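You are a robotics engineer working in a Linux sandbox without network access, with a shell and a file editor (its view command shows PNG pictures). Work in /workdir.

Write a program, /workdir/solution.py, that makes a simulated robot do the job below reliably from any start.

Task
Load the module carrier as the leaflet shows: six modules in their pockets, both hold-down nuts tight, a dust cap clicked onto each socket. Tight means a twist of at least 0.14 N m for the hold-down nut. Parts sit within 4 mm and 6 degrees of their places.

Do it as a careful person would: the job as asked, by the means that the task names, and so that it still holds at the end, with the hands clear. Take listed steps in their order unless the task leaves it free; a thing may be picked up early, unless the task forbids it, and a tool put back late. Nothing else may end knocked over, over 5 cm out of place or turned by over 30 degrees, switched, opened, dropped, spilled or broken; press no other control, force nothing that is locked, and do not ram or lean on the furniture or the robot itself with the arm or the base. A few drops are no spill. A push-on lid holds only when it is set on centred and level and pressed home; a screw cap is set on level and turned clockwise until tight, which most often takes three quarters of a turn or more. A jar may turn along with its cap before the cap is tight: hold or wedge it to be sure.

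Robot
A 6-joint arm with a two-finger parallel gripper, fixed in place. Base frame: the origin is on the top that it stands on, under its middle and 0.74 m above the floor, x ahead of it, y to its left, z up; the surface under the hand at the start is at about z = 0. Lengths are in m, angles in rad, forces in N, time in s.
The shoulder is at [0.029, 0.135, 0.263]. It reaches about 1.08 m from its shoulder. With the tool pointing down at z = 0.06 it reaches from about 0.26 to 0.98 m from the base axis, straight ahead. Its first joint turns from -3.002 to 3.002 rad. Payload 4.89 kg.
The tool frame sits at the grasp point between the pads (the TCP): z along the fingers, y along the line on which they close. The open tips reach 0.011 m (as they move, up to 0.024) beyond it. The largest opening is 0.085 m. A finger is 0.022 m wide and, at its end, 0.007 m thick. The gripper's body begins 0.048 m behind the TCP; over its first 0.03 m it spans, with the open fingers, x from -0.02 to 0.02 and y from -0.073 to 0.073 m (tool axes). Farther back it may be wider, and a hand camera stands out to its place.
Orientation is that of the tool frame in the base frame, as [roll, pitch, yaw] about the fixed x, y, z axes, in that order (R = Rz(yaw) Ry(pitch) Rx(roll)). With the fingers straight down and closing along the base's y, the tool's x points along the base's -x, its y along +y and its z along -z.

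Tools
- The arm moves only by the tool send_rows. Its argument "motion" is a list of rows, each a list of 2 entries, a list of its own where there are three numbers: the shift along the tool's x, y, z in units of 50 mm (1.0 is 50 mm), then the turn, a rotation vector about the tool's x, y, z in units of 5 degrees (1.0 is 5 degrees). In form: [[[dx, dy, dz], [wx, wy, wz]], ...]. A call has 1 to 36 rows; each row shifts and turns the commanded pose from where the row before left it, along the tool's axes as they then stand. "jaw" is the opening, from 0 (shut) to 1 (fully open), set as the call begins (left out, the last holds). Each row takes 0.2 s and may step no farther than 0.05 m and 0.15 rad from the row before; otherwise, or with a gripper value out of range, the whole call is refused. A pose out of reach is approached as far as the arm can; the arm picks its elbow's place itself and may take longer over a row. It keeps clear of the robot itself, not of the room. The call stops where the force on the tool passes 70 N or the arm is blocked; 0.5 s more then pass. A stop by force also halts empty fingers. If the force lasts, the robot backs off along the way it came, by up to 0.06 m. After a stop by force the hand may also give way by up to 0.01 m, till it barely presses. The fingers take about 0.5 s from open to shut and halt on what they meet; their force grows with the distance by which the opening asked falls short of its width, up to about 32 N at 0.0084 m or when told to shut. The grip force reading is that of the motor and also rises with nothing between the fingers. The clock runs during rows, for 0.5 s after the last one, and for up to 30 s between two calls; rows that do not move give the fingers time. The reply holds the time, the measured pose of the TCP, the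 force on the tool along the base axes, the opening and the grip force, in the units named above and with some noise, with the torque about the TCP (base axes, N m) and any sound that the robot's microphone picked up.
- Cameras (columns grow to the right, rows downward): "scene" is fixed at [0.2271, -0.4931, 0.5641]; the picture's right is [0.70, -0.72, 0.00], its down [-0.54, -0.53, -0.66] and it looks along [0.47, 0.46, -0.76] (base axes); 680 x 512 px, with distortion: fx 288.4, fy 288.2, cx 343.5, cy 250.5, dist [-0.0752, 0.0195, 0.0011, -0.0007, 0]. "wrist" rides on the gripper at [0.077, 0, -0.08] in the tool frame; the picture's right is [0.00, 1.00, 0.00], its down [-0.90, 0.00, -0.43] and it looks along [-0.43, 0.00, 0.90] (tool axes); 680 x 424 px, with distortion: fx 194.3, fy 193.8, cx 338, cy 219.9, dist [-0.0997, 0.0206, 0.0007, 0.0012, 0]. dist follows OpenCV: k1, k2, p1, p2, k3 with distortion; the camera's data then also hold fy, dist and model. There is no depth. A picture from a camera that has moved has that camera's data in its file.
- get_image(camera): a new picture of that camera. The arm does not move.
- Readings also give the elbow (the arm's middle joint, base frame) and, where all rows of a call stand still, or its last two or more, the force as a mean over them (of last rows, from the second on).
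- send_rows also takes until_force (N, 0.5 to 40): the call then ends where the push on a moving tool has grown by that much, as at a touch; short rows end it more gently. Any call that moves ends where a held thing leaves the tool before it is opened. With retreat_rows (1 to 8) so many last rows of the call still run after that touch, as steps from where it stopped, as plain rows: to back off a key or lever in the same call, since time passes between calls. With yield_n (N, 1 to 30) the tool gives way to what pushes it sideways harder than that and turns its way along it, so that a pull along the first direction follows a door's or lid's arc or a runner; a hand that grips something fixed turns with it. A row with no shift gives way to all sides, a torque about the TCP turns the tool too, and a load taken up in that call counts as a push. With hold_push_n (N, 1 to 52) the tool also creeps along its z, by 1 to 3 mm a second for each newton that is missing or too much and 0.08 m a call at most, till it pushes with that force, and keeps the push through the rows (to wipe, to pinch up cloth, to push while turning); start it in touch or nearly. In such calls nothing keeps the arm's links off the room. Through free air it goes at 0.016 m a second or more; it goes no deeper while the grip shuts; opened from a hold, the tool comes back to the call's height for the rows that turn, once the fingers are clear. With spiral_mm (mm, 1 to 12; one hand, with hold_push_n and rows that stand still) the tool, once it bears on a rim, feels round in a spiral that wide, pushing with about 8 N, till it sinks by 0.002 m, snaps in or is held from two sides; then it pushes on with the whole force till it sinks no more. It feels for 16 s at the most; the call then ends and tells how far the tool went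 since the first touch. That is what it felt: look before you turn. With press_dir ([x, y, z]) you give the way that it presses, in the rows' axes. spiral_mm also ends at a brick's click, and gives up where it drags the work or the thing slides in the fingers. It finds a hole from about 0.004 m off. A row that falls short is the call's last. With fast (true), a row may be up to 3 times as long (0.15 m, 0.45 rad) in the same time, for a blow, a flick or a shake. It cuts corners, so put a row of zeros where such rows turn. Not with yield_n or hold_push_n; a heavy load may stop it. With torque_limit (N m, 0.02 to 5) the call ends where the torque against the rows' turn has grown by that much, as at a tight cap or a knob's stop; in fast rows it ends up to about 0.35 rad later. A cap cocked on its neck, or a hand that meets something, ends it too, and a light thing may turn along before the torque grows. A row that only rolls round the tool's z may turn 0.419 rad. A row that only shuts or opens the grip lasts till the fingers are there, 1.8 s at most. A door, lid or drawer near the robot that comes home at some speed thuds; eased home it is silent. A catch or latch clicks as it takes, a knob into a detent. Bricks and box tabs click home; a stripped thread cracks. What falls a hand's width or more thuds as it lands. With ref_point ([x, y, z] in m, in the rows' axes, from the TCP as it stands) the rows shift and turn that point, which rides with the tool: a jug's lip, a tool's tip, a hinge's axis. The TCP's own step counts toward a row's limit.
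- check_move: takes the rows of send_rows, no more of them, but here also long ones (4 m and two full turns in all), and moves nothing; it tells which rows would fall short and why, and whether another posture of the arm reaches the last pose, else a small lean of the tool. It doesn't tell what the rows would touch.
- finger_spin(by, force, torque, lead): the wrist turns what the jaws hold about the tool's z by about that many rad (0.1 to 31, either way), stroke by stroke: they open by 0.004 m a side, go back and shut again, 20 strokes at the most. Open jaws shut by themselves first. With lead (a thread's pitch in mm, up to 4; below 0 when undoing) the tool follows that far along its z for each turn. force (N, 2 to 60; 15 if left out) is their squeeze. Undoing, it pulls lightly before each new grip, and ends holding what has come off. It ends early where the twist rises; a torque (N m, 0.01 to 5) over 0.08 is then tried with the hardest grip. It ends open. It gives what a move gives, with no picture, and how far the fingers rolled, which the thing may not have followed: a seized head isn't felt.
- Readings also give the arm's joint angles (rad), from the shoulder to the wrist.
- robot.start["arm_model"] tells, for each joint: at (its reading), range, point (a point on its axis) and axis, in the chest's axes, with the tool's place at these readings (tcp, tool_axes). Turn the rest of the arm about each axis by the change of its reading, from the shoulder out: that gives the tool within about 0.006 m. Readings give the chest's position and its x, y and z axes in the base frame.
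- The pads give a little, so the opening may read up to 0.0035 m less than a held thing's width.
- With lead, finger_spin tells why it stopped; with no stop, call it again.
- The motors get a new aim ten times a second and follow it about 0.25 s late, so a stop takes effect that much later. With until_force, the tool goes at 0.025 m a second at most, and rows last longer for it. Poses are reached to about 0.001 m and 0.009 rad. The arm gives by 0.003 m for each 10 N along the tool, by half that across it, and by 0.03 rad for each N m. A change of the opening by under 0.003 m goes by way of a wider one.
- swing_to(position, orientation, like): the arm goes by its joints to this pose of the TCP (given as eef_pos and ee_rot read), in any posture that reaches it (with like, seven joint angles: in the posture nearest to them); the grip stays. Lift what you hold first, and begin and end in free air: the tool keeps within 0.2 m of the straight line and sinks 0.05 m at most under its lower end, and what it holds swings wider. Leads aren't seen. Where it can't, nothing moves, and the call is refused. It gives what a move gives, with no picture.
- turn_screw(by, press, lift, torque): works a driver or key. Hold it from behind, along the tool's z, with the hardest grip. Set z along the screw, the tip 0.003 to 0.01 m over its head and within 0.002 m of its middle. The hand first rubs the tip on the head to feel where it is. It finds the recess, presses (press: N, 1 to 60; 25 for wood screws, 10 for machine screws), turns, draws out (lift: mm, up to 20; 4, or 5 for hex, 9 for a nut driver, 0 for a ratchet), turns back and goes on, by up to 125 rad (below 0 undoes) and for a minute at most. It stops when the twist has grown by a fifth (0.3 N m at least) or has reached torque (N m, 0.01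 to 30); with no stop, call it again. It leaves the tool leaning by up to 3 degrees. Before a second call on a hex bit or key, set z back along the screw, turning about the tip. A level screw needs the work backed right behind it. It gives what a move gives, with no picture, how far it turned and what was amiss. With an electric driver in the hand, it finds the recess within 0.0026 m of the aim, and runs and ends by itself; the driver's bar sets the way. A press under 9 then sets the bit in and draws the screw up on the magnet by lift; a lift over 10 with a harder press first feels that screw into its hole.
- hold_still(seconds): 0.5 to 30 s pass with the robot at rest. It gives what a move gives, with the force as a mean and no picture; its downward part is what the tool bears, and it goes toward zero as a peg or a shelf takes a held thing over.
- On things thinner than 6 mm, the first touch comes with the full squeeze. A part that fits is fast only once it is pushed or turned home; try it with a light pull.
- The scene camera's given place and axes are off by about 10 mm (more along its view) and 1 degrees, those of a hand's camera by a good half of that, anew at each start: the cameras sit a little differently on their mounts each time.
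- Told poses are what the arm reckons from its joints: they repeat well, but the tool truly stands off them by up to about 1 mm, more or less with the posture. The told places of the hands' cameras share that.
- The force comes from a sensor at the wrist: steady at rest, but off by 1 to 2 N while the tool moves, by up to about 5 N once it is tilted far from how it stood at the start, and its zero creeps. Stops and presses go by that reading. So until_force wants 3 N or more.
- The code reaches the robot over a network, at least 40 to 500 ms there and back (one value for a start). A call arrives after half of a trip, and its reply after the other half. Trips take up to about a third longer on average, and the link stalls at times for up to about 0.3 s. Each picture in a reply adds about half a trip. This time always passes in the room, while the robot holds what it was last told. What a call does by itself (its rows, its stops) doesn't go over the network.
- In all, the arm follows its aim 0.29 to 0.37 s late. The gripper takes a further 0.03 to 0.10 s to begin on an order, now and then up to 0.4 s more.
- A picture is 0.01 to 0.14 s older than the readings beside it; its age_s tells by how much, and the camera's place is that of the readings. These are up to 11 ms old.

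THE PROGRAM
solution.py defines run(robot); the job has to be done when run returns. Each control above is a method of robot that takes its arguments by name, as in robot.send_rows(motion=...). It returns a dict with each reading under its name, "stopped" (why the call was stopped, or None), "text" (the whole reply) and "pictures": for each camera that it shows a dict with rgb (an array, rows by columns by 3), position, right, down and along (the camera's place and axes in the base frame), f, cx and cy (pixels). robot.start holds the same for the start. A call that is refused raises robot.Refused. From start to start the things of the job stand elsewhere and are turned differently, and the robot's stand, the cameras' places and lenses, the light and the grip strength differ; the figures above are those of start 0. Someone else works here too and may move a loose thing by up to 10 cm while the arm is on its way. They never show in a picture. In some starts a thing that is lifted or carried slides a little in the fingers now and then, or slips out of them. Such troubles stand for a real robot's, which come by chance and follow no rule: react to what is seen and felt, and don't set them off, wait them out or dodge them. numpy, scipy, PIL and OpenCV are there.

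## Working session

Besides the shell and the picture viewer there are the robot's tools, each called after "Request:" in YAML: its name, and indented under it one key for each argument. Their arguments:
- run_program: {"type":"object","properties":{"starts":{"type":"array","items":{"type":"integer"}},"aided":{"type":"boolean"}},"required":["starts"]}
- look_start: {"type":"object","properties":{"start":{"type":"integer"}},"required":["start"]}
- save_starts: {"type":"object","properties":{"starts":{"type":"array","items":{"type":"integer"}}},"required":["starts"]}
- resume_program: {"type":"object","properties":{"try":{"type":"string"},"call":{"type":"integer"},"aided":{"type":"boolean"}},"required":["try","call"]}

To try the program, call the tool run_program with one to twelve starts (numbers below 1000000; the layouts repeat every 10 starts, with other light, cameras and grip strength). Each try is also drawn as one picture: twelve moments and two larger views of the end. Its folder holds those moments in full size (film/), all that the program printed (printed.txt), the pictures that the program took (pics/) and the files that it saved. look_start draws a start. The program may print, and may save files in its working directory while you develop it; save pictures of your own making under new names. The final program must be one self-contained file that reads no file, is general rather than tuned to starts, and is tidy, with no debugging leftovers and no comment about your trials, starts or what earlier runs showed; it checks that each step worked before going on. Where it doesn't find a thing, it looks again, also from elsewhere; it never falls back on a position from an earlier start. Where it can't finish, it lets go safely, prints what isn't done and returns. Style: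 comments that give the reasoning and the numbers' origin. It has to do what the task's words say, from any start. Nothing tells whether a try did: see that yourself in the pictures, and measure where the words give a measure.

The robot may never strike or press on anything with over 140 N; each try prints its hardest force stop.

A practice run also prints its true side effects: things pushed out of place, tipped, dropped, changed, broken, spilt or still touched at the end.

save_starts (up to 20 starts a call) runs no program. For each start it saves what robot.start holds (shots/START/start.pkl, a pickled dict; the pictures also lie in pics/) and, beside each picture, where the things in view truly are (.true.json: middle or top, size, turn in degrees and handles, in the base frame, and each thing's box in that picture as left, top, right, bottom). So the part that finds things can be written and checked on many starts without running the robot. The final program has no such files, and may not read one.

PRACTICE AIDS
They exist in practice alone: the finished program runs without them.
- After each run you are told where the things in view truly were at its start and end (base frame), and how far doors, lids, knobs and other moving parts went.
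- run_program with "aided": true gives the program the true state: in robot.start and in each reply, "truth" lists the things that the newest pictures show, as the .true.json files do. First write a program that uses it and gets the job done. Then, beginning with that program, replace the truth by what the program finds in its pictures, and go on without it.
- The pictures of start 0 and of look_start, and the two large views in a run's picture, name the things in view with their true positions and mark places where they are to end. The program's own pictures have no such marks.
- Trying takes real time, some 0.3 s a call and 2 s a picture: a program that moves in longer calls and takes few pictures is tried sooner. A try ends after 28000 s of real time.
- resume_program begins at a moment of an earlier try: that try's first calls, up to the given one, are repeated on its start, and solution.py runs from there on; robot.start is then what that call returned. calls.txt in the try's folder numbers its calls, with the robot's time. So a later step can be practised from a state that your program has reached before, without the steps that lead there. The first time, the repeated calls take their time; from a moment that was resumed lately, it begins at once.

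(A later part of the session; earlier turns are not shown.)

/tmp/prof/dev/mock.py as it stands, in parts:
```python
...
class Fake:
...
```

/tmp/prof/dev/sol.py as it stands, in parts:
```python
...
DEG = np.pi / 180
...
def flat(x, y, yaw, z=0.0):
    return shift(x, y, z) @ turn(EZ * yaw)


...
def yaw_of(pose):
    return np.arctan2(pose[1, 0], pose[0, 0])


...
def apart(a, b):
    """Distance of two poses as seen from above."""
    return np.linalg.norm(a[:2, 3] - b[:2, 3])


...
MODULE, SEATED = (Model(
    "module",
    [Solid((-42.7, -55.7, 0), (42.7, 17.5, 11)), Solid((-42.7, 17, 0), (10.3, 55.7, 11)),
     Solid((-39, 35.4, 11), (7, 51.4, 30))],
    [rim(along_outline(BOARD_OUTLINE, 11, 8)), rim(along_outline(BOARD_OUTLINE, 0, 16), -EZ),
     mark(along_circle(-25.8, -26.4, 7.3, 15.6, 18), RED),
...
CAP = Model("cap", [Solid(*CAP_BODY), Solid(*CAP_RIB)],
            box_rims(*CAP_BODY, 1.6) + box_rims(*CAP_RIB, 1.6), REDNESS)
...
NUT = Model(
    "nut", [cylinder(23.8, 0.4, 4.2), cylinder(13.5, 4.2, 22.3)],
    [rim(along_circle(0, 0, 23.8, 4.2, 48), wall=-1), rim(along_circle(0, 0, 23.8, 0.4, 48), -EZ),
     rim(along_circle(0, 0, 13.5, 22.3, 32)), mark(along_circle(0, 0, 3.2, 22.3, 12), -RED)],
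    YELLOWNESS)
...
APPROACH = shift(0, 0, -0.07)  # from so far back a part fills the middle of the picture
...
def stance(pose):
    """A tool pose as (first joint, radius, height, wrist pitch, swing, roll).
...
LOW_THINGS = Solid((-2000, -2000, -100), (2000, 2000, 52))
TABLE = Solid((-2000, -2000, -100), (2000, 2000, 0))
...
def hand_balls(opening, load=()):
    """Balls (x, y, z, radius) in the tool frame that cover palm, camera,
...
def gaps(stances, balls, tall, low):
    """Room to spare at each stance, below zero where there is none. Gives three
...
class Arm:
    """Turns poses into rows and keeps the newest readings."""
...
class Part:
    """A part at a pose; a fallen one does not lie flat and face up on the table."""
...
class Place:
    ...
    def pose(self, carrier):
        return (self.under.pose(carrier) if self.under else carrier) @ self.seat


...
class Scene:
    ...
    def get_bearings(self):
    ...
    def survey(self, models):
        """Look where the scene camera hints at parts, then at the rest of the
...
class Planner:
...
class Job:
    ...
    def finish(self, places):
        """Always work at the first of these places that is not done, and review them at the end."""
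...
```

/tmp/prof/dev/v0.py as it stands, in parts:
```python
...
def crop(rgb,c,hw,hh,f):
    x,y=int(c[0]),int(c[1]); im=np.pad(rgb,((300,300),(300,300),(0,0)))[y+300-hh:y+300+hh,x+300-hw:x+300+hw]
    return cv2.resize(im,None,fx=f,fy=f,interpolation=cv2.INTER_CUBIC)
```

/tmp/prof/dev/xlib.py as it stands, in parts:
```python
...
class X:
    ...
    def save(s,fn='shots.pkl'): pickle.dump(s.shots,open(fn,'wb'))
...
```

Request:
run_program:
  starts: [124,200,201,202,203,204,205,206,207,208,209,210]

```text
start 124: the program ran to its end; ended at 1047 s after 398 calls; force stops 0; side effects: none; picture: runs/037_start124/film.png
truly, at the start (base frame, m): module carrier middle [0.47, 0.027, 0.02], turned -48.0 degrees; tested control module middle [0.237, 0.133, 0.015], turned -55.0 degrees; tested control module middle [0.086, 0.176, 0.015], turned -48.0 degrees; tested control module middle [0.422, 0.342, 0.015], turned -160.0 degrees; tested control module middle [0.118, 0.329, 0.015], turned 38.0 degrees; tested control module middle [0.705, -0.124, 0.015], turned -78.0 degrees; tested control module middle [0.919, -0.216, 0.015], turned 1.0 degrees; dust cap middle [0.727, -0.374, 0.011], turned 91.0 degrees; dust cap middle [0.689, -0.286, 0.011], turned -14.0 degrees; dust cap middle [0.569, -0.365, 0.011], turned 143.0 degrees; dust cap middle [0.305, -0.24, 0.011], turned -146.0 degrees; dust cap middle [0.378, -0.259, 0.011], turned 47.0 degrees; dust cap middle [0.327, -0.349, 0.011], turned 31.0 degrees; hold-down nut middle [0.411, -0.368, 0.011], turned 39.0 degrees; hold-down nut middle [0.263, -0.122, 0.011], turned 92.0 degrees
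truly, at the end (base frame, m): module carrier middle [0.467, 0.027, 0.02], turned -47.0 degrees; tested control module middle [0.491, -0.091, 0.021], turned 133.0 degrees; tested control module middle [0.352, 0.061, 0.021], turned 132.0 degrees; tested control module middle [0.422, -0.016, 0.021], turned 133.0 degrees; tested control module middle [0.515, 0.07, 0.021], turned -47.0 degrees; tested control module middle [0.446, 0.147, 0.021], turned -47.0 degrees; tested control module middle [0.585, -0.005, 0.021], turned -47.0 degrees; dust cap middle [0.33, 0.019, 0.039], turned -48.0 degrees; dust cap middle [0.606, 0.036, 0.039], turned -48.0 degrees; dust cap middle [0.469, -0.133, 0.039], turned 132.0 degrees; dust cap middle [0.537, 0.112, 0.039], turned 133.0 degrees; dust cap middle [0.467, 0.188, 0.039], turned -48.0 degrees; dust cap middle [0.4, -0.057, 0.039], turned -47.0 degrees; hold-down nut middle [0.433, 0.065, 0.034], turned -17.0 degrees; hold-down nut middle [0.502, -0.011, 0.034], turned 111.0 degrees; leaflet middle [0.698, 0.189, 0.133], turned -46.0 degrees
The carrier is loaded.

start 200: the program ran to its end; ended at 1028 s after 389 calls; force stops 0; side effects: none; picture: runs/037_start200/film.png
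truly, at the start (base frame, m): module carrier middle [0.553, -0.035, 0.02], turned -45.0 degrees; tested control module middle [0.354, -0.177, 0.015], turned 138.0 degrees; tested control module middle [0.248, 0.114, 0.015], turned 141.0 degrees; tested control module middle [0.442, 0.191, 0.015], turned -55.0 degrees; tested control module middle [0.417, 0.359, 0.015], turned 41.0 degrees; tested control module middle [0.726, -0.211, 0.015], turned 138.0 degrees; tested control module middle [0.976, -0.17, 0.015], turned -2.0 degrees; dust cap middle [0.878, -0.235, 0.011], turned -91.0 degrees; dust cap middle [0.777, -0.292, 0.011], turned -152.0 degrees; dust cap middle [0.911, -0.307, 0.011], turned -70.0 degrees; dust cap middle [0.444, -0.241, 0.011], turned 77.0 degrees; dust cap middle [0.865, -0.391, 0.011], turned 5.0 degrees; dust cap middle [0.487, -0.36, 0.011], turned -56.0 degrees; hold-down nut middle [0.593, -0.301, 0.011], turned -146.0 degrees; hold-down nut middle [0.713, -0.349, 0.011], turned 70.0 degrees
truly, at the end (base frame, m): module carrier middle [0.551, -0.035, 0.02], turned -45.0 degrees; tested control module middle [0.579, -0.154, 0.021], turned 135.0 degrees; tested control module middle [0.432, -0.009, 0.021], turned 136.0 degrees; tested control module middle [0.522, 0.082, 0.021], turned -45.0 degrees; tested control module middle [0.505, -0.081, 0.021], turned 135.0 degrees; tested control module middle [0.595, 0.009, 0.021], turned -45.0 degrees; tested control module middle [0.669, -0.063, 0.021], turned -45.0 degrees; dust cap middle [0.689, -0.021, 0.039], turned -45.0 degrees; dust cap middle [0.615, 0.052, 0.039], turned -45.0 degrees; dust cap middle [0.486, -0.124, 0.039], turned 135.0 degrees; dust cap middle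 [0.541, 0.125, 0.039], turned -45.0 degrees; dust cap middle [0.413, -0.052, 0.039], turned 136.0 degrees; dust cap middle [0.559, -0.196, 0.039], turned -44.0 degrees; hold-down nut middle [0.514, 0.001, 0.034], turned 139.0 degrees; hold-down nut middle [0.587, -0.072, 0.034], turned 88.0 degrees; leaflet middle [0.728, 0.16, 0.133], turned -45.0 degrees
nut 2: a move ended early (stopped in row 16: the held thing left the tool; the commanded pose is now the measured one)
The carrier is loaded.

start 201: the program ran to its end; ended at 953 s after 383 calls; force stops 0; side effects: none; picture: runs/037_start201/film.png
truly, at the start (base frame, m): module carrier middle [0.537, -0.05, 0.02], turned -45.0 degrees; tested control module middle [0.246, -0.02, 0.015], turned -52.0 degrees; tested control module middle [0.178, 0.233, 0.015], turned -81.0 degrees; tested control module middle [0.303, 0.139, 0.015], turned 96.0 degrees; tested control module middle [0.427, 0.272, 0.015], turned 88.0 degrees; tested control module middle [0.697, -0.255, 0.015], turned -141.0 degrees; tested control module middle [0.877, -0.215, 0.015], turned -166.0 degrees; dust cap middle [0.784, -0.155, 0.011], turned -116.0 degrees; dust cap middle [0.594, -0.314, 0.011], turned 54.0 degrees; dust cap middle [0.759, -0.431, 0.011], turned -117.0 degrees; dust cap middle [0.884, -0.373, 0.011], turned -116.0 degrees; dust cap middle [0.433, -0.246, 0.011], turned -59.0 degrees; dust cap middle [0.702, -0.41, 0.011], turned -143.0 degrees; hold-down nut middle [0.695, -0.512, 0.011], turned 120.0 degrees; hold-down nut middle [0.611, -0.473, 0.011], turned 14.0 degrees
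truly, at the end (base frame, m): module carrier middle [0.536, -0.049, 0.02], turned -45.0 degrees; tested control module middle [0.493, -0.093, 0.021], turned 135.0 degrees; tested control module middle [0.565, -0.167, 0.021], turned 135.0 degrees; tested control module middle [0.418, -0.021, 0.021], turned 135.0 degrees; tested control module middle [0.509, 0.069, 0.021], turned -45.0 degrees; tested control module middle [0.582, -0.004, 0.021], turned -45.0 degrees; tested control module middle [0.655, -0.077, 0.021], turned -45.0 degrees; dust cap middle [0.602, 0.038, 0.039], turned -45.0 degrees; dust cap middle [0.675, -0.035, 0.039], turned 134.0 degrees; dust cap middle [0.473, -0.136, 0.039], turned 135.0 degrees; dust cap middle [0.399, -0.064, 0.039], turned 135.0 degrees; dust cap middle [0.528, 0.111, 0.039], turned 135.0 degrees; dust cap middle [0.546, -0.209, 0.039], turned 135.0 degrees; hold-down nut middle [0.572, -0.085, 0.034], turned -135.0 degrees; hold-down nut middle [0.499, -0.012, 0.034], turned 27.0 degrees; leaflet middle [0.754, 0.134, 0.133], turned -45.0 degrees
The carrier is loaded.

start 202: the program ran to its end; ended at 945 s after 429 calls; force stops 0; side effects: none; picture: runs/037_start202/film.png
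truly, at the start (base frame, m): module carrier middle [0.513, -0.11, 0.02], turned -48.0 degrees; tested control module middle [0.225, -0.009, 0.015], turned 131.0 degrees; tested control module middle [0.173, 0.175, 0.015], turned -142.0 degrees; tested control module middle [0.375, 0.098, 0.015], turned 47.0 degrees; tested control module middle [0.345, 0.324, 0.015], turned 99.0 degrees; tested control module middle [0.713, -0.255, 0.015], turned -27.0 degrees; tested control module middle [0.921, -0.229, 0.015], turned 116.0 degrees; dust cap middle [0.534, -0.386, 0.011], turned 17.0 degrees; dust cap middle [0.554, -0.54, 0.011], turned -58.0 degrees; dust cap middle [0.685, -0.42, 0.011], turned 77.0 degrees; dust cap middle [0.834, -0.36, 0.011], turned -134.0 degrees; dust cap middle [0.941, -0.41, 0.011], turned -52.0 degrees; dust cap middle [0.647, -0.35, 0.011], turned 90.0 degrees; hold-down nut middle [0.429, -0.377, 0.011], turned -109.0 degrees; hold-down nut middle [0.756, -0.565, 0.011], turned -50.0 degrees; leaflet middle [0.75, 0.07, 0.133], turned -42.0 degrees
truly, at the end (base frame, m): module carrier middle [0.512, -0.111, 0.02], turned -48.0 degrees; tested control module middle [0.395, -0.077, 0.021], turned 132.0 degrees; tested control module middle [0.465, -0.153, 0.021], turned 132.0 degrees; tested control module middle [0.489, 0.008, 0.021], turned -48.0 degrees; tested control module middle [0.532, -0.23, 0.021], turned 132.0 degrees; tested control module middle [0.558, -0.069, 0.021], turned -47.0 degrees; tested control module middle [0.627, -0.144, 0.021], turned -48.0 degrees; dust cap middle [0.58, -0.027, 0.039], turned 133.0 degrees; dust cap middle [0.442, -0.194, 0.039], turned -48.0 degrees; dust cap middle [0.51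, -0.271, 0.039], turned 132.0 degrees; dust cap middle [0.649, -0.103, 0.039], turned 132.0 degrees; dust cap middle [0.373, -0.118, 0.039], turned 132.0 degrees; dust cap middle [0.511, 0.05, 0.039], turned -48.0 degrees; hold-down nut middle [0.477, -0.072, 0.034], turned 83.0 degrees; hold-down nut middle [0.546, -0.149, 0.034], turned 53.0 degrees; leaflet middle [0.75, 0.07, 0.133], turned -42.0 degrees
module 2: the fingers missed the module
The carrier is loaded.

start 203: the program ran to its end; ended at 995 s after 425 calls; force stops 0; side effects: none; picture: runs/037_start203/film.png
truly, at the start (base frame, m): module carrier middle [0.349, -0.295, 0.02], turned -88.0 degrees; tested control module middle [0.224, -0.065, 0.015], turned -85.0 degrees; tested control module middle [0.193, 0.083, 0.015], turned -59.0 degrees; tested control module middle [0.382, -0.038, 0.015], turned -92.0 degrees; tested control module middle [0.571, 0.0, 0.015], turned -5.0 degrees; tested control module middle [0.388, -0.542, 0.015], turned 167.0 degrees; tested control module middle [0.524, -0.727, 0.015], turned 59.0 degrees; dust cap middle [0.141, -0.319, 0.011], turned -108.0 degrees; dust cap middle [0.115, -0.684, 0.011], turned -95.0 degrees; dust cap middle [0.15, -0.758, 0.011], turned 114.0 degrees; dust cap middle [0.238, -0.546, 0.011], turned -125.0 degrees; dust cap middle [0.295, -0.73, 0.011], turned -5.0 degrees; dust cap middle [0.167, -0.523, 0.011], turned 172.0 degrees; hold-down nut middle [0.249, -0.624, 0.011], turned -80.0 degrees; hold-down nut middle [0.072, -0.536, 0.011], turned -108.0 degrees; leaflet middle [0.623, -0.302, 0.133], turned -88.0 degrees
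truly, at the end (base frame, m): module carrier middle [0.347, -0.293, 0.02], turned -88.0 degrees; tested control module middle [0.284, -0.296, 0.021], turned 92.0 degrees; tested control module middle [0.28, -0.193, 0.021], turned 93.0 degrees; tested control module middle [0.406, -0.188, 0.021], turned -88.0 degrees; tested control module middle [0.287, -0.399, 0.021], turned 92.0 degrees; tested control module middle [0.411, -0.291, 0.021], turned -88.0 degrees; tested control module middle [0.414, -0.393, 0.021], turned -88.0 degrees; dust cap middle [0.449, -0.171, 0.039], turned 92.0 degrees; dust cap middle [0.244, -0.416, 0.039], turned -88.0 degrees; dust cap middle [0.237, -0.211, 0.039], turned -88.0 degrees; dust cap middle [0.241, -0.314, 0.039], turned -88.0 degrees; dust cap middle [0.457, -0.376, 0.039], turned -87.0 degrees; hold-down nut middle [0.349, -0.344, 0.034], turned 130.0 degrees; hold-down nut middle [0.345, -0.241, 0.034], turned 72.0 degrees; leaflet middle [0.623, -0.302, 0.133], turned -88.0 degrees
nut 1: the fingers missed the nut
The carrier is loaded.

start 204: the program ran to its end; ended at 926 s after 415 calls; force stops 0; side effects: none; picture: runs/037_start204/film.png
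truly, at the start (base frame, m): module carrier middle [0.47, 0.027, 0.02], turned -48.0 degrees; tested control module middle [0.237, 0.133, 0.015], turned -55.0 degrees; tested control module middle [0.086, 0.176, 0.015], turned -48.0 degrees; tested control module middle [0.422, 0.342, 0.015], turned -160.0 degrees; tested control module middle [0.118, 0.329, 0.015], turned 38.0 degrees; tested control module middle [0.705, -0.124, 0.015], turned -78.0 degrees; tested control module middle [0.919, -0.216, 0.015], turned 1.0 degrees; dust cap middle [0.727, -0.374, 0.011], turned 91.0 degrees; dust cap middle [0.689, -0.286, 0.011], turned -14.0 degrees; dust cap middle [0.569, -0.365, 0.011], turned 143.0 degrees; dust cap middle [0.305, -0.24, 0.011], turned -146.0 degrees; dust cap middle [0.378, -0.259, 0.011], turned 47.0 degrees; dust cap middle [0.327, -0.349, 0.011], turned 31.0 degrees; hold-down nut middle [0.411, -0.368, 0.011], turned 39.0 degrees; hold-down nut middle [0.263, -0.122, 0.011], turned 92.0 degrees; leaflet middle [0.698, 0.189, 0.133], turned -46.0 degrees
truly, at the end (base frame, m): module carrier middle [0.468, 0.027, 0.02], turned -48.0 degrees; tested control module middle [0.49, -0.093, 0.021], turned 133.0 degrees; tested control module middle [0.352, 0.059, 0.021], turned 132.0 degrees; tested control module middle [0.42, -0.016, 0.021], turned 132.0 degrees; tested control module middle [0.515, 0.069, 0.021], turned -47.0 degrees; tested control module middle [0.445, 0.146, 0.021], turned -48.0 degrees; tested control module middle [0.584, -0.007, 0.021], turned -48.0 degrees; dust cap middle [0.33, 0.018, 0.039], turned 132.0 degrees; dust cap middle [0.606, 0.034, 0.039], turned 132.0 degrees; dust cap middle [0.399, -0.058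, 0.039], turned 132.0 degrees; dust cap middle [0.467, 0.187, 0.039], turned -48.0 degrees; dust cap middle [0.468, -0.134, 0.039], turned -48.0 degrees; hold-down nut middle [0.433, 0.065, 0.034], turned -70.0 degrees; hold-down nut middle [0.503, -0.011, 0.034], turned -117.0 degrees; leaflet middle [0.698, 0.189, 0.133], turned -46.0 degrees
nut 2: the nut does not show between the fingers
The carrier is loaded.

start 205: the program ran to its end; ended at 1161 s after 473 calls; force stops 0; side effects: none; picture: runs/037_start205/film.png
truly, at the start (base frame, m): module carrier middle [0.332, -0.418, 0.02], turned -84.0 degrees; tested control module middle [0.27, -0.17, 0.015], turned 96.0 degrees; tested control module middle [0.263, -0.035, 0.015], turned -104.0 degrees; tested control module middle [0.422, -0.148, 0.015], turned 59.0 degrees; tested control module middle [0.458, 0.024, 0.015], turned 13.0 degrees; tested control module middle [0.427, -0.686, 0.015], turned -96.0 degrees; tested control module middle [0.506, -0.853, 0.015], turned -159.0 degrees; dust cap middle [0.045, -0.451, 0.011], turned 50.0 degrees; dust cap middle [0.58, -0.676, 0.011], turned -13.0 degrees; dust cap middle [0.109, -0.666, 0.011], turned 93.0 degrees; dust cap middle [0.214, -0.643, 0.011], turned 112.0 degrees; dust cap middle [0.031, -0.738, 0.011], turned -55.0 degrees; dust cap middle [0.284, -0.897, 0.011], turned 60.0 degrees; hold-down nut middle [0.308, -0.767, 0.011], turned -164.0 degrees; hold-down nut middle [0.196, -0.888, 0.011], turned -65.0 degrees; leaflet middle [0.634, -0.415, 0.133], turned -90.0 degrees
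truly, at the end (base frame, m): module carrier middle [0.332, -0.417, 0.02], turned -84.0 degrees; tested control module middle [0.27, -0.423, 0.021], turned 96.0 degrees; tested control module middle [0.281, -0.526, 0.021], turned 96.0 degrees; tested control module middle [0.387, -0.307, 0.021], turned -84.0 degrees; tested control module middle [0.407, -0.512, 0.021], turned -84.0 degrees; tested control module middle [0.396, -0.41, 0.021], turned -84.0 degrees; tested control module middle [0.259, -0.32, 0.021], turned 96.0 degrees; dust cap middle [0.45, -0.492, 0.039], turned -84.0 degrees; dust cap middle [0.228, -0.444, 0.039], turned -84.0 degrees; dust cap middle [0.439, -0.389, 0.039], turned -84.0 degrees; dust cap middle [0.429, -0.286, 0.039], turned -84.0 degrees; dust cap middle [0.217, -0.341, 0.039], turned 96.0 degrees; dust cap middle [0.238, -0.546, 0.039], turned 95.0 degrees; hold-down nut middle [0.327, -0.365, 0.034], turned 81.0 degrees; hold-down nut middle [0.338, -0.468, 0.034], turned 31.0 degrees; leaflet middle [0.634, -0.415, 0.133], turned -90.0 degrees
module 3: the fingers missed the module
cap 3: a move ended early (stopped in row 14: the held thing left the tool; the commanded pose is now the measured one)
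The carrier is loaded.

start 206: the program ran to its end; ended at 985 s after 426 calls; force stops 0; side effects: none; picture: runs/037_start206/film.png
truly, at the start (base frame, m): module carrier middle [0.675, 0.214, 0.02], turned -137.0 degrees; tested control module middle [0.574, 0.502, 0.015], turned -33.0 degrees; tested control module middle [0.834, 0.677, 0.015], turned -75.0 degrees; tested control module middle [0.889, 0.378, 0.015], turned -160.0 degrees; tested control module middle [0.975, 0.524, 0.015], turned 149.0 degrees; tested control module middle [0.53, 0.014, 0.015], turned -131.0 degrees; tested control module middle [0.442, -0.185, 0.015], turned 44.0 degrees; dust cap middle [0.455, 0.352, 0.011], turned -60.0 degrees; dust cap middle [0.387, 0.183, 0.011], turned 64.0 degrees; dust cap middle [0.334, 0.275, 0.011], turned -74.0 degrees; dust cap middle [0.288, 0.123, 0.011], turned -144.0 degrees; dust cap middle [0.443, 0.082, 0.011], turned 120.0 degrees; dust cap middle [0.325, 0.072, 0.011], turned 82.0 degrees; hold-down nut middle [0.406, 0.035, 0.011], turned 41.0 degrees; hold-down nut middle [0.276, -0.078, 0.011], turned -28.0 degrees; leaflet middle [0.862, 0.042, 0.133], turned -135.0 degrees
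truly, at the end (base frame, m): module carrier middle [0.674, 0.218, 0.02], turned -135.0 degrees; tested control module middle [0.792, 0.248, 0.021], turned -135.0 degrees; tested control module middle [0.701, 0.338, 0.021], turned 45.0 degrees; tested control module middle [0.555, 0.189, 0.021], turned 46.0 degrees; tested control module middle [0.627, 0.264, 0.021], turned 45.0 degrees; tested control module middle [0.717, 0.173, 0.021], turned -135.0 degrees; tested control module middle [0.645, 0.099, 0.021], turned -135.0 degrees; dust cap middle [0.835, 0.228, 0.039], turned -135.0 degrees; dust cap middle [0.687, 0.079, 0.039], turned 45.0 degrees; dust cap middle [0.513, 0.208, 0.039], turned -134.0 degrees; dust cap middle [0.659, 0.358, 0.039], turned -134.0 degrees; dust cap middle [0.759, 0.153, 0.039], turned 45.0 degrees; dust cap middle [0.584, 0.284, 0.039], turned -135.0 degrees; hold-down nut middle [0.71, 0.254, 0.034], turned -117.0 degrees; hold-down nut middle [0.637, 0.182, 0.034], turned -126.0 degrees; leaflet middle [0.862, 0.042, 0.133], turned -135.0 degrees
module 2: a move ended early (stopped in row 7: the held thing left the tool; the commanded pose is now the measured one)
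module 3: the fingers missed the module
The carrier is loaded.

start 207: the program ran to its end; ended at 1212 s after 469 calls; force stops 0; side effects: none; picture: runs/037_start207/film.png
truly, at the start (base frame, m): module carrier middle [0.218, -0.352, 0.02], turned 4.0 degrees; tested control module middle [0.192, -0.077, 0.015], turned 73.0 degrees; tested control module middle [0.262, 0.105, 0.015], turned -17.0 degrees; tested control module middle [0.348, -0.113, 0.015], turned 25.0 degrees; tested control module middle [0.445, 0.126, 0.015], turned -76.0 degrees; tested control module middle [0.389, -0.578, 0.015], turned -81.0 degrees; tested control module middle [0.371, -0.687, 0.015], turned -90.0 degrees; dust cap middle [0.127, -0.557, 0.011], turned -71.0 degrees; dust cap middle [0.41, -0.805, 0.011], turned -31.0 degrees; dust cap middle [0.05, -0.645, 0.011], turned 147.0 degrees; dust cap middle [0.249, -0.848, 0.011], turned -33.0 degrees; dust cap middle [0.153, -0.761, 0.011], turned 17.0 degrees; dust cap middle [0.269, -0.734, 0.011], turned -160.0 degrees; hold-down nut middle [0.184, -0.692, 0.011], turned -116.0 degrees; hold-down nut middle [0.209, -0.564, 0.011], turned -81.0 degrees; leaflet middle [0.58, -0.311, 0.133], turned -89.0 degrees
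truly, at the end (base frame, m): module carrier middle [0.217, -0.35, 0.02], turned 3.0 degrees; tested control module middle [0.118, -0.42, 0.021], turned -177.0 degrees; tested control module middle [0.22, -0.415, 0.021], turned -177.0 degrees; tested control module middle [0.111, -0.293, 0.021], turned 3.0 degrees; tested control module middle [0.323, -0.409, 0.021], turned -176.0 degrees; tested control module middle [0.213, -0.288, 0.021], turned 3.0 degrees; tested control module middle [0.316, -0.282, 0.021], turned 3.0 degrees; dust cap middle [0.093, -0.25, 0.039], turned -177.0 degrees; dust cap middle [0.342, -0.452, 0.039], turned -177.0 degrees; dust cap middle [0.194, -0.245, 0.039], turned 3.0 degrees; dust cap middle [0.136, -0.464, 0.039], turned -177.0 degrees; dust cap middle [0.238, -0.458, 0.039], turned 3.0 degrees; dust cap middle [0.298, -0.239, 0.039], turned 3.0 degrees; hold-down nut middle [0.269, -0.347, 0.034], turned 69.0 degrees; hold-down nut middle [0.166, -0.353, 0.034], turned 46.0 degrees; leaflet middle [0.58, -0.311, 0.133], turned -89.0 degrees
nut 1: a move ended early (stopped in row 7: the held thing left the tool; the commanded pose is now the measured one)
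The carrier is loaded.

start 208: the program ran to its end; ended at 591 s after 141 calls; force stops 0; side effects: none; picture: runs/037_start208/film.png
truly, at the start (base frame, m): module carrier middle [0.404, -0.227, 0.02], turned 46.0 degrees; tested control module middle [0.249, -0.041, 0.015], turned -178.0 degrees; tested control module middle [0.41, 0.318, 0.015], turned -138.0 degrees; tested control module middle [0.351, 0.186, 0.015], turned 96.0 degrees; tested control module middle [0.511, 0.037, 0.015], turned 144.0 degrees; tested control module middle [0.828, -0.204, 0.015], turned -62.0 degrees; tested control module middle [0.971, -0.31, 0.015], turned 42.0 degrees; dust cap middle [0.692, -0.434, 0.011], turned -5.0 degrees; dust cap middle [0.759, -0.295, 0.011], turned 42.0 degrees; dust cap middle [0.656, -0.29, 0.011], turned -18.0 degrees; dust cap middle [0.564, -0.36, 0.011], turned -160.0 degrees; dust cap middle [0.637, -0.107, 0.011], turned 67.0 degrees; dust cap middle [0.633, -0.397, 0.011], turned -108.0 degrees; hold-down nut middle [0.865, -0.399, 0.011], turned 53.0 degrees; hold-down nut middle [0.794, -0.594, 0.011], turned 32.0 degrees; leaflet middle [0.696, 0.119, 0.133], turned -44.0 degrees
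truly, at the end (base frame, m): module carrier middle [0.404, -0.226, 0.02], turned 46.0 degrees; tested control module middle [0.249, -0.041, 0.015], turned -178.0 degrees; tested control module middle [0.471, 0.312, 0.015], turned -139.0 degrees; tested control module middle [0.43, -0.108, 0.021], turned 46.0 degrees; tested control module middle [0.286, -0.256, 0.021], turned 46.0 degrees; tested control module middle [0.358, -0.182, 0.021], turned 46.0 degrees; tested control module middle [0.521, -0.197, 0.021], turned -134.0 degrees; dust cap middle [0.692, -0.434, 0.011], turned -5.0 degrees; dust cap middle [0.759, -0.295, 0.011], turned 42.0 degrees; dust cap middle [0.656, -0.29, 0.011], turned -18.0 degrees; dust cap middle [0.564, -0.36, 0.011], turned -160.0 degrees; dust cap middle [0.637, -0.107, 0.011], turned 67.0 degrees; dust cap middle [0.633, -0.397, 0.011], turned -108.0 degrees; hold-down nut middle [0.865, -0.399, 0.011], turned 53.0 degrees; hold-down nut middle [0.794, -0.594, 0.011], turned 32.0 degrees; leaflet middle [0.696, 0.119, 0.133], turned -44.0 degrees
module 4: the fingers missed the module
module 5: no clear way to the next pose
module 5: no clear way to the next pose
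module 5: no clear way to the next pose
module 5: no clear way to the next pose
module 5: no clear way to the next pose
module 5: no clear way to the next pose
module 5: no clear way to the next pose
module 5: no clear way to the next pose
module 5: no clear way to the next pose
module 5: no clear way to the next pose
Stopped, as module 5 was given up. Not done: module 5, module 6, nut 1, nut 2, cap 1, cap 2, cap 3, cap 4, cap 5, cap 6.

start 209: the program ran to its end; ended at 940 s after 425 calls; force stops 0; side effects: none; picture: runs/037_start209/film.png
truly, at the start (base frame, m): module carrier middle [0.307, -0.341, 0.02], turned -87.0 degrees; tested control module middle [0.208, -0.08, 0.015], turned -114.0 degrees; tested control module middle [0.197, 0.068, 0.015], turned 65.0 degrees; tested control module middle [0.39, -0.109, 0.015], turned -94.0 degrees; tested control module middle [0.459, 0.054, 0.015], turned 124.0 degrees; tested control module middle [0.291, -0.693, 0.015], turned -2.0 degrees; tested control module middle [0.534, -0.664, 0.015], turned 149.0 degrees; dust cap middle [0.408, -0.559, 0.011], turned 93.0 degrees; dust cap middle [0.028, -0.656, 0.011], turned 97.0 degrees; dust cap middle [0.308, -0.892, 0.011], turned -57.0 degrees; dust cap middle [0.059, -0.782, 0.011], turned 82.0 degrees; dust cap middle [0.148, -0.686, 0.011], turned -95.0 degrees; dust cap middle [0.185, -0.802, 0.011], turned -93.0 degrees; hold-down nut middle [0.097, -0.455, 0.011], turned 141.0 degrees; hold-down nut middle [0.197, -0.572, 0.011], turned 114.0 degrees
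truly, at the end (base frame, m): module carrier middle [0.306, -0.339, 0.02], turned -88.0 degrees; tested control module middle [0.242, -0.343, 0.021], turned 92.0 degrees; tested control module middle [0.237, -0.239, 0.021], turned 93.0 degrees; tested control module middle [0.365, -0.234, 0.021], turned -87.0 degrees; tested control module middle [0.246, -0.445, 0.021], turned 93.0 degrees; tested control module middle [0.369, -0.337, 0.021], turned -87.0 degrees; tested control module middle [0.374, -0.44, 0.021], turned -87.0 degrees; dust cap middle [0.408, -0.216, 0.039], turned -88.0 degrees; dust cap middle [0.203, -0.464, 0.039], turned 92.0 degrees; dust cap middle [0.194, -0.257, 0.039], turned -87.0 degrees; dust cap middle [0.198, -0.361, 0.039], turned 92.0 degrees; dust cap middle [0.412, -0.319, 0.039], turned 93.0 degrees; dust cap middle [0.417, -0.422, 0.039], turned -88.0 degrees; hold-down nut middle [0.304, -0.288, 0.034], turned 54.0 degrees; hold-down nut middle [0.308, -0.39, 0.034], turned -154.0 degrees; leaflet middle [0.569, -0.286, 0.133], turned -89.0 degrees
The carrier is loaded.

start 210: the program ran to its end; ended at 922 s after 394 calls; force stops 0; side effects: none; picture: runs/037_start210/film.png
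truly, at the start (base frame, m): module carrier middle [0.553, -0.035, 0.02], turned -45.0 degrees; tested control module middle [0.354, -0.177, 0.015], turned 138.0 degrees; tested control module middle [0.248, 0.114, 0.015], turned 141.0 degrees; tested control module middle [0.442, 0.191, 0.015], turned -55.0 degrees; tested control module middle [0.417, 0.359, 0.015], turned 41.0 degrees; tested control module middle [0.726, -0.211, 0.015], turned 138.0 degrees; tested control module middle [0.976, -0.17, 0.015], turned -2.0 degrees; dust cap middle [0.878, -0.235, 0.011], turned -91.0 degrees; dust cap middle [0.777, -0.292, 0.011], turned -152.0 degrees; dust cap middle [0.911, -0.307, 0.011], turned -70.0 degrees; dust cap middle [0.444, -0.241, 0.011], turned 77.0 degrees; dust cap middle [0.865, -0.391, 0.011], turned 5.0 degrees; dust cap middle [0.487, -0.36, 0.011], turned -56.0 degrees; hold-down nut middle [0.593, -0.301, 0.011], turned -146.0 degrees; hold-down nut middle [0.713, -0.349, 0.011], turned 70.0 degrees; leaflet middle [0.728, 0.16, 0.133], turned -45.0 degrees
truly, at the end (base frame, m): module carrier middle [0.552, -0.035, 0.02], turned -45.0 degrees; tested control module middle [0.581, -0.153, 0.021], turned 135.0 degrees; tested control module middle [0.435, -0.008, 0.021], turned 136.0 degrees; tested control module middle [0.523, 0.082, 0.021], turned -44.0 degrees; tested control module middle [0.508, -0.081, 0.021], turned 135.0 degrees; tested control module middle [0.596, 0.01, 0.021], turned -45.0 degrees; tested control module middle [0.67, -0.062, 0.021], turned -44.0 degrees; dust cap middle [0.416, -0.051, 0.039], turned -44.0 degrees; dust cap middle [0.616, 0.053, 0.039], turned -45.0 degrees; dust cap middle [0.689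, -0.019, 0.039], turned 135.0 degrees; dust cap middle [0.543, 0.125, 0.039], turned -44.0 degrees; dust cap middle [0.488, -0.123, 0.039], turned 135.0 degrees; dust cap middle [0.561, -0.195, 0.039], turned -46.0 degrees; hold-down nut middle [0.515, 0.001, 0.034], turned 49.0 degrees; hold-down nut middle [0.589, -0.071, 0.034], turned -35.0 degrees; leaflet middle [0.728, 0.16, 0.133], turned -45.0 degrees
cap 3: a move ended early (stopped in row 11: the held thing left the tool; the commanded pose is now the measured one)
The carrier is loaded.
```

View /workdir/runs/037_start208/film.png

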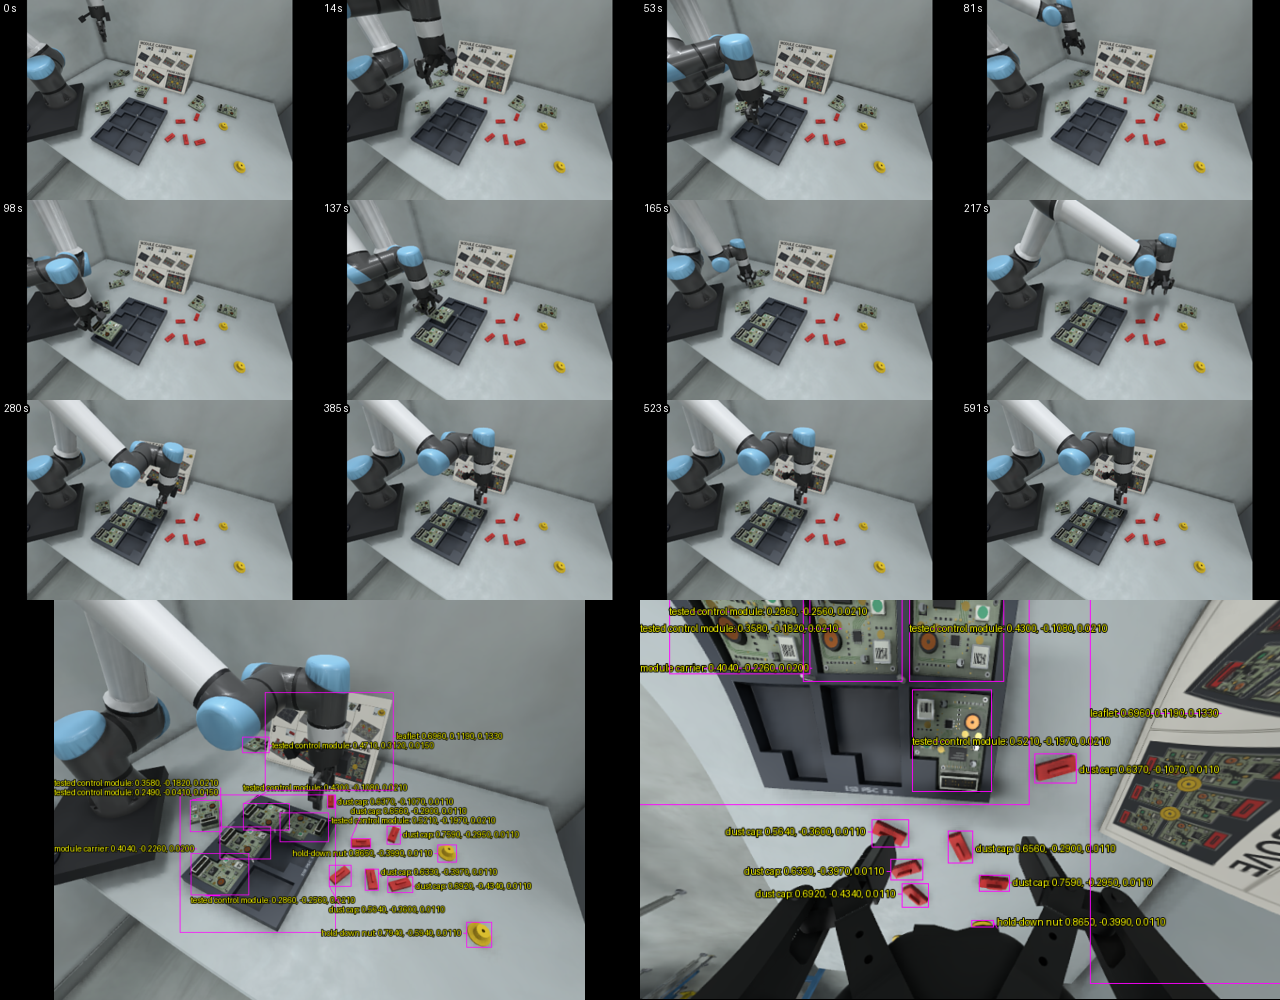

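```bash
cd /workdir; tail -42 runs/037_start208/calls.txt | cut -c1-200; ls runs/037_start208/pics | tail -8; head -40 /tmp/prof9.txt | cut -c1-150; python3 - <<'E'
from PIL import Image
import glob,os
ims=[]
for k in (203,204):
    f=sorted(glob.glob(f'runs/037_start{k}/pics/*_wrist.png'),key=lambda f:int(os.path.basename(f).split('_')[0]))[-1]; ims.append(Image.open(f))
im=Image.new('RGB',(1360,424)); im.paste(ims[0],(0,0)); im.paste(ims[1],(680,0)); im.save('/tmp/a.png')
E
```

```text
100 242.8 s send_rows
101 245.1 s send_rows
102 246.4 s send_rows
103 248.6 s send_rows
104 248.8 s get_image
105 280.4 s send_rows
106 281.8 s send_rows
107 283.8 s send_rows
108 283.9 s get_image
109 315.5 s send_rows
110 316.6 s send_rows
111 318.3 s send_rows
112 318.5 s get_image
113 350.0 s send_rows
114 351.1 s send_rows
115 352.8 s send_rows
116 353.0 s get_image
117 384.5 s send_rows
118 385.6 s send_rows
119 387.3 s send_rows
120 387.5 s get_image
121 419.0 s send_rows
122 420.1 s send_rows
123 421.9 s send_rows
124 422.0 s get_image
125 453.6 s send_rows
126 454.7 s send_rows
127 456.4 s send_rows
128 456.6 s get_image
129 488.1 s send_rows
130 489.1 s send_rows
131 490.9 s send_rows
132 491.0 s get_image
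133 522.6 s send_rows
134 523.6 s send_rows
135 525.4 s send_rows
136 525.5 s get_image
137 557.1 s send_rows
138 558.2 s send_rows
139 559.9 s send_rows
140 560.1 s get_image
141 591.2 s send_rows
158_wrist.json
158_wrist.png
163_wrist.json
163_wrist.png
168_wrist.json
168_wrist.png
173_wrist.json
173_wrist.png
The carrier is loaded.
## 9 9 14 clock 945 pics 113 cpu 670 move module move nut put:m22 park:m60 stroke34 move cap put:c-8
         201422611 function calls (201401799 primitive calls) in 670.513 seconds

   Ordered by: cumulative time

   ncalls  tottime  percall  cumtime  percall filename:lineno(function)
    513/1    0.004    0.000  670.517  670.517 {built-in method builtins.exec}
        1    0.000    0.000  670.517  670.517 mock.py:1(<module>)
        1    0.000    0.000  669.910  669.910 mock.py:125(go)
        1    0.000    0.000  669.908  669.908 sol.py:1987(run)
        1    0.001    0.001  669.883  669.883 sol.py:1971(do)
       76    0.217    0.003  652.771    8.589 sol.py:917(travel)
        1    0.007    0.007  649.257  649.257 sol.py:1311(survey)
       43    0.155    0.004  648.938   15.092 sol.py:1106(look_at)
      112    4.366    0.039  648.869    5.793 sol.py:771(find_way)
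    42450    3.842    0.000  642.474    0.015 sol.py:926(clear)
    43596   59.156    0.001  455.809    0.010 sol.py:744(gaps)
   131662   31.755    0.000  246.666    0.002 sol.py:685(__init__)
   608408    4.478    0.000  243.835    0.000 sol.py:753(gap)
   654298   38.409    0.000  235.733    0.000 sol.py:114(distance)
  3076932  207.692    0.000  207.692    0.000 {method 'reduce' of 'numpy.ufunc' objects}
   789972   23.856    0.000  142.389    0.000 sol.py:707(tube)
   891584   19.866    0.000  121.842    0.000 _linalg.py:2623(norm)
   829184    0.932    0.000  100.916    0.000 {method 'max' of 'numpy.ndarray' objects}
   829184    0.529    0.000   99.985    0.000 _methods.py:41(_amax)
    42648    1.872    0.000   90.013    0.002 sol.py:809(stepped)
  3587703   62.353    0.000   87.280    0.000 _index_tricks_impl.py:344(__getitem__)
   585006   15.313    0.000   51.071    0.000 numeric.py:1556(cross)
   824428   43.820    0.000   43.820    0.000 sol.py:111(local)
  1755018    8.674    0.000   32.134    0.000 numeric.py:1482(moveaxis)
   875638   15.494    0.000   23.245    0.000 function_base.py:26(linspace)
  3510282   12.919    0.000   19.762    0.000 numeric.py:1420(normalize_axis_tuple)
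        4    0.000    0.000   19.757    4.939 sol.py:1946(finish)
       14    0.000    0.000   19.173    1.370 sol.py:1873(step)
       14    0.000    0.000   16.723    1.194 sol.py:1863(fill)
   758359   12.238    0.000   13.912    0.000 shape_base.py:380(stack)
  3555197    7.454    0.000   12.427    0.000 numeric.py:324(full)
       33    0.005    0.000    9.867    0.299 sol.py:1588(go)
       14    0.000    0.000    8.922    0.637 sol.py:1751(put)
```

View /tmp/a.png

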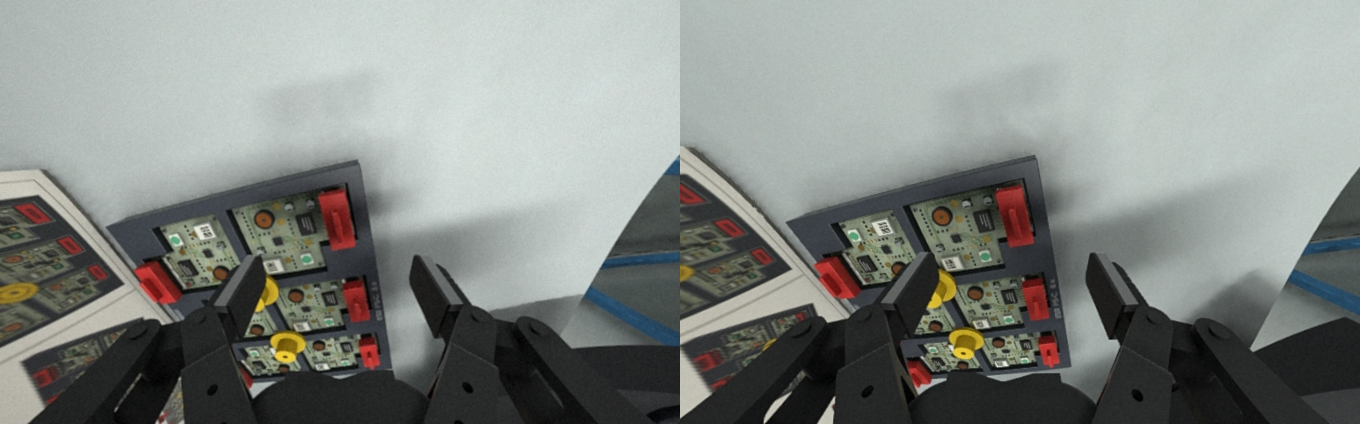

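```bash
cd /workdir; python3 - <<'E'
from PIL import Image
im=Image.new('RGB',(1280,640))
import glob
for i,k in enumerate((203,204)):
    f=sorted(glob.glob(f'runs/037_start{k}/film/*'))[-1]; a=Image.open(f); print(f,a.size)
    im.paste(a.crop((190,90,450,350)).resize((640,640),Image.LANCZOS),(640*i,0))
im.save('/tmp/a.png')
E
cd dev; cat > y4.py <<'E'
import mock, sys
from mock import *
R=mock.R=Fake(8,0)
t=min(R.things,key=lambda t:apart(t.pose,flat(.41,.318,0))); t.pose=flat(.471,.312,-139*DEG)
_t=Arm.travel
def travel(s,goal,tall,low,load=(),opening=None):
    t=time.time()
    try: _t(s,goal,tall,low,load,opening)
    except Trouble as e:
        print('FAILED',np.round(stance(s.tool),2),np.round(stance(goal),2),goal[:3,3],time.time()-t,flush=True); raise
    if time.time()-t>1.5: print('slow',time.time()-t,np.round(stance(goal),2))
Arm.travel=travel
_p=Planner.plan
def plan(s,p):
    r=_p(s,p); print(p.name,r and (r.action,r.part.pose[:2,3],round(r.grip.width*1e3),round(r.grip.lean/DEG),round(yaw_of(r.grip.tool)/DEG)),flush=True); return r
Planner.plan=plan
job=Job(R); job.scene.get_bearings(); job.scene.survey([MODULE,NUT,CAP]); job.finish(job.scene.places[:6])
E
timeout 100 python3 y4.py
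```

```text
runs/037_start203/film/11_995s.png (640, 400)
runs/037_start204/film/11_926s.png (640, 400)
module 1 ('put', array([0.51, 0.04]), 46, 0, -90)
module 1 ('put', array([0.51, 0.04]), 46, 0, -90)
module 2 ('put', array([ 0.83, -0.2 ]), 46, 0, -90)
module 2 ('put', array([ 0.83, -0.2 ]), 46, 0, -90)
module 3 ('put', array([0.35, 0.19]), 16, 0, 180)
module 3 ('put', array([0.35, 0.19]), 16, 0, 180)
module 4 ('put', array([ 0.97, -0.31]), 46, 0, -90)
module 4 ('put', array([ 0.97, -0.31]), 46, 0, -90)
module 5 ('put', array([ 0.25, -0.04]), 46, 22, -90)
module 5 ('put', array([ 0.25, -0.04]), 46, 22, -90)
module 6 ('put', array([0.47, 0.31]), 46, -30, -90)
FAILED [-0.83  0.54  0.11  0.38  1.6  -0.06] [ 0.62  0.53  0.1  -0.05  2.09  1.46] [0.48 0.32 0.1 ] 51.961710691452026
module 6: no clear way to the next pose
module 6 ('put', array([0.47, 0.31]), 46, -30, -90)
```

View /tmp/a.png

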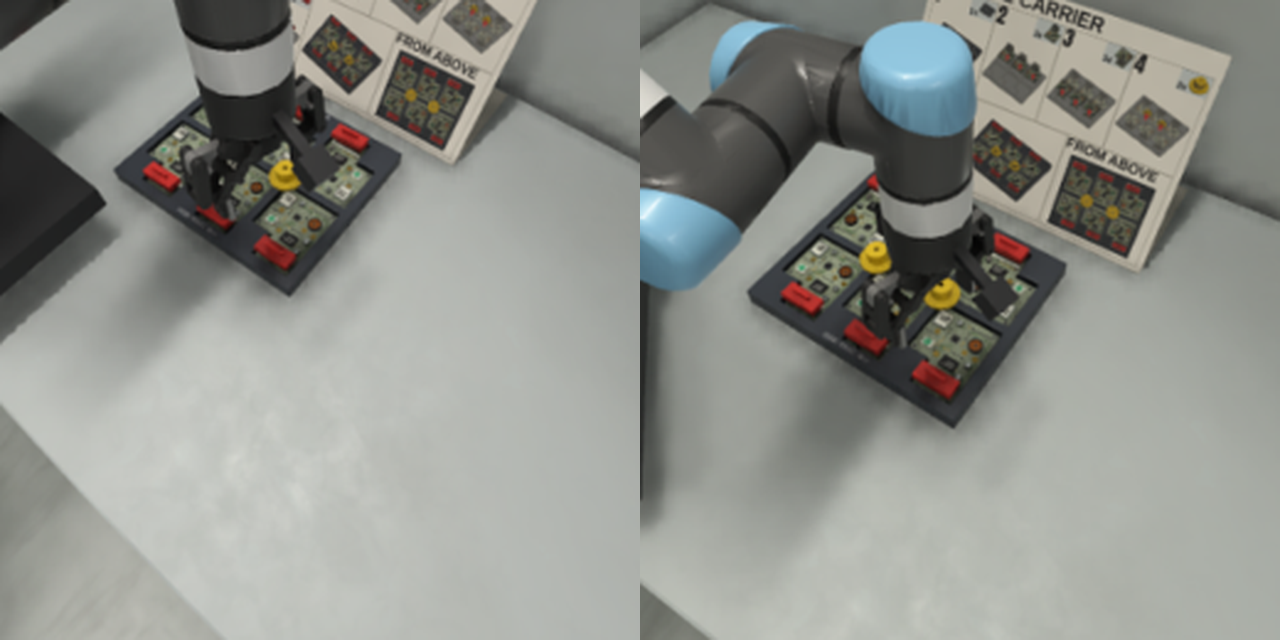

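```bash
cd /workdir; python3 - <<'E'
from PIL import Image
import glob,os
im=Image.new('RGB',(1360,848))
for i,k in enumerate((203,204)):
    fs=sorted(glob.glob(f'runs/037_start{k}/pics/*_wrist.png'),key=lambda f:int(os.path.basename(f).split('_')[0]))
    for j,f in enumerate(fs[-3:-1]): im.paste(Image.open(f),(680*j,424*i))
im.save('/tmp/a.png')
E
cd dev; cat > y5.py <<'E'
import mock, sys, pickle
from mock import *
R=mock.R=Fake(8,0)
job=Job(R); sc=job.scene; sc.get_bearings()
part=Part(MODULE,flat(.471,.312,-139*DEG)); sc.loose=[part]
for pl in sc.places[:5]: pl.filled=True
plan=job.planner.plan(sc.places[5]); g=plan.tool@APPROACH
balls=np.vstack([hand_balls(.058),hand_balls(plan.grip.opening)])
s=stance(g); print(s)
np.set_printoptions(precision=3)
def show(n,s):
    j,b,o=gaps([s],balls,sc.tall,[TABLE,LOW_THINGS]); print(n,j.min().round(2),b.min().round(3),o[0])
show('goal',s)
for k,d in ((0,-.05),(0,.05),(1,-.03),(1,.03),(2,.03),(2,.1),(2,.2),(3,.1),(3,-.1),(4,-.1),(4,.1),(5,.3),(5,-.3)):
    t=s.copy(); t[k]+=d; show((k,d),t)
for f in np.arange(.6,-.9,-.15):
    for r in (.3,.42): t=s.copy(); t[0]=f; t[1]=r; show((round(f,2),r),t)
E
python3 y5.py
```

```text
[ 0.62  0.53  0.1  -0.05  2.09  1.46]
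goal 0.71 0.057 [0.053 0.047 0.047 0.028 0.081 0.029]
(0, -0.05) 0.71 0.057 [0.029 0.02  0.02  0.032 0.081 0.029]
(0, 0.05) 0.71 0.057 [0.078 0.075 0.075 0.026 0.081 0.029]
(1, -0.03) 0.64 0.057 [0.06  0.053 0.054 0.058 0.081 0.029]
(1, 0.03) 0.71 0.057 [ 0.047  0.042  0.042 -0.001  0.081  0.029]
(2, 0.03) 0.71 0.057 [0.053 0.048 0.047 0.028 0.111 0.059]
(2, 0.1) 0.61 0.057 [0.05  0.087 0.047 0.028 0.181 0.129]
(2, 0.2) 0.47 0.057 [0.053 0.173 0.087 0.028 0.281 0.229]
(3, 0.1) 0.71 0.057 [0.051 0.047 0.047 0.022 0.078 0.026]
(3, -0.1) 0.67 0.057 [0.053 0.047 0.047 0.034 0.078 0.026]
(4, -0.1) 0.73 0.066 [0.063 0.07  0.064 0.026 0.081 0.029]
(4, 0.1) 0.61 0.05 [0.032 0.026 0.026 0.031 0.081 0.029]
(5, 0.3) 0.71 0.046 [0.062 0.04  0.04  0.032 0.077 0.025]
(5, -0.3) 0.71 0.072 [0.045 0.045 0.055 0.029 0.077 0.025]
(np.float64(0.6), 0.3) 0.12 0.045 [0.15  0.164 0.205 0.257 0.081 0.029]
(np.float64(0.6), 0.42) 0.42 0.057 [0.062 0.067 0.102 0.139 0.081 0.029]
(np.float64(0.45), 0.3) 0.12 0.045 [0.135 0.143 0.184 0.262 0.081 0.029]
(np.float64(0.45), 0.42) 0.42 0.057 [0.024 0.028 0.065 0.149 0.081 0.029]
(np.float64(0.3), 0.3) 0.12 0.045 [0.134 0.136 0.183 0.26  0.081 0.029]
(np.float64(0.3), 0.42) 0.42 0.057 [0.036 0.037 0.074 0.155 0.081 0.029]
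(np.float64(0.15), 0.3) 0.12 0.045 [0.149 0.152 0.201 0.266 0.081 0.029]
(np.float64(0.15), 0.42) 0.42 0.057 [0.049 0.049 0.097 0.171 0.081 0.029]
(np.float64(-0.0), 0.3) 0.12 0.045 [0.15  0.158 0.208 0.279 0.081 0.029]
(np.float64(-0.0), 0.42) 0.42 0.057 [0.069 0.07  0.121 0.196 0.081 0.029]
(np.float64(-0.15), 0.3) 0.12 0.045 [0.162 0.173 0.223 0.299 0.081 0.029]
(np.float64(-0.15), 0.42) 0.42 0.057 [0.1   0.104 0.156 0.229 0.081 0.029]
(np.float64(-0.3), 0.3) 0.12 0.045 [0.186 0.199 0.247 0.325 0.081 0.029]
(np.float64(-0.3), 0.42) 0.42 0.057 [0.138 0.145 0.198 0.271 0.081 0.029]
(np.float64(-0.45), 0.3) 0.12 0.045 [0.217 0.231 0.277 0.356 0.081 0.029]
(np.float64(-0.45), 0.42) 0.42 0.057 [0.182 0.194 0.242 0.319 0.081 0.029]
(np.float64(-0.6), 0.3) 0.12 0.045 [0.252 0.268 0.312 0.393 0.081 0.029]
(np.float64(-0.6), 0.42) 0.42 0.057 [0.233 0.248 0.293 0.373 0.081 0.029]
(np.float64(-0.75), 0.3) 0.12 0.045 [0.292 0.309 0.351 0.434 0.081 0.029]
(np.float64(-0.75), 0.42) 0.42 0.057 [0.29  0.307 0.349 0.432 0.081 0.029]
```

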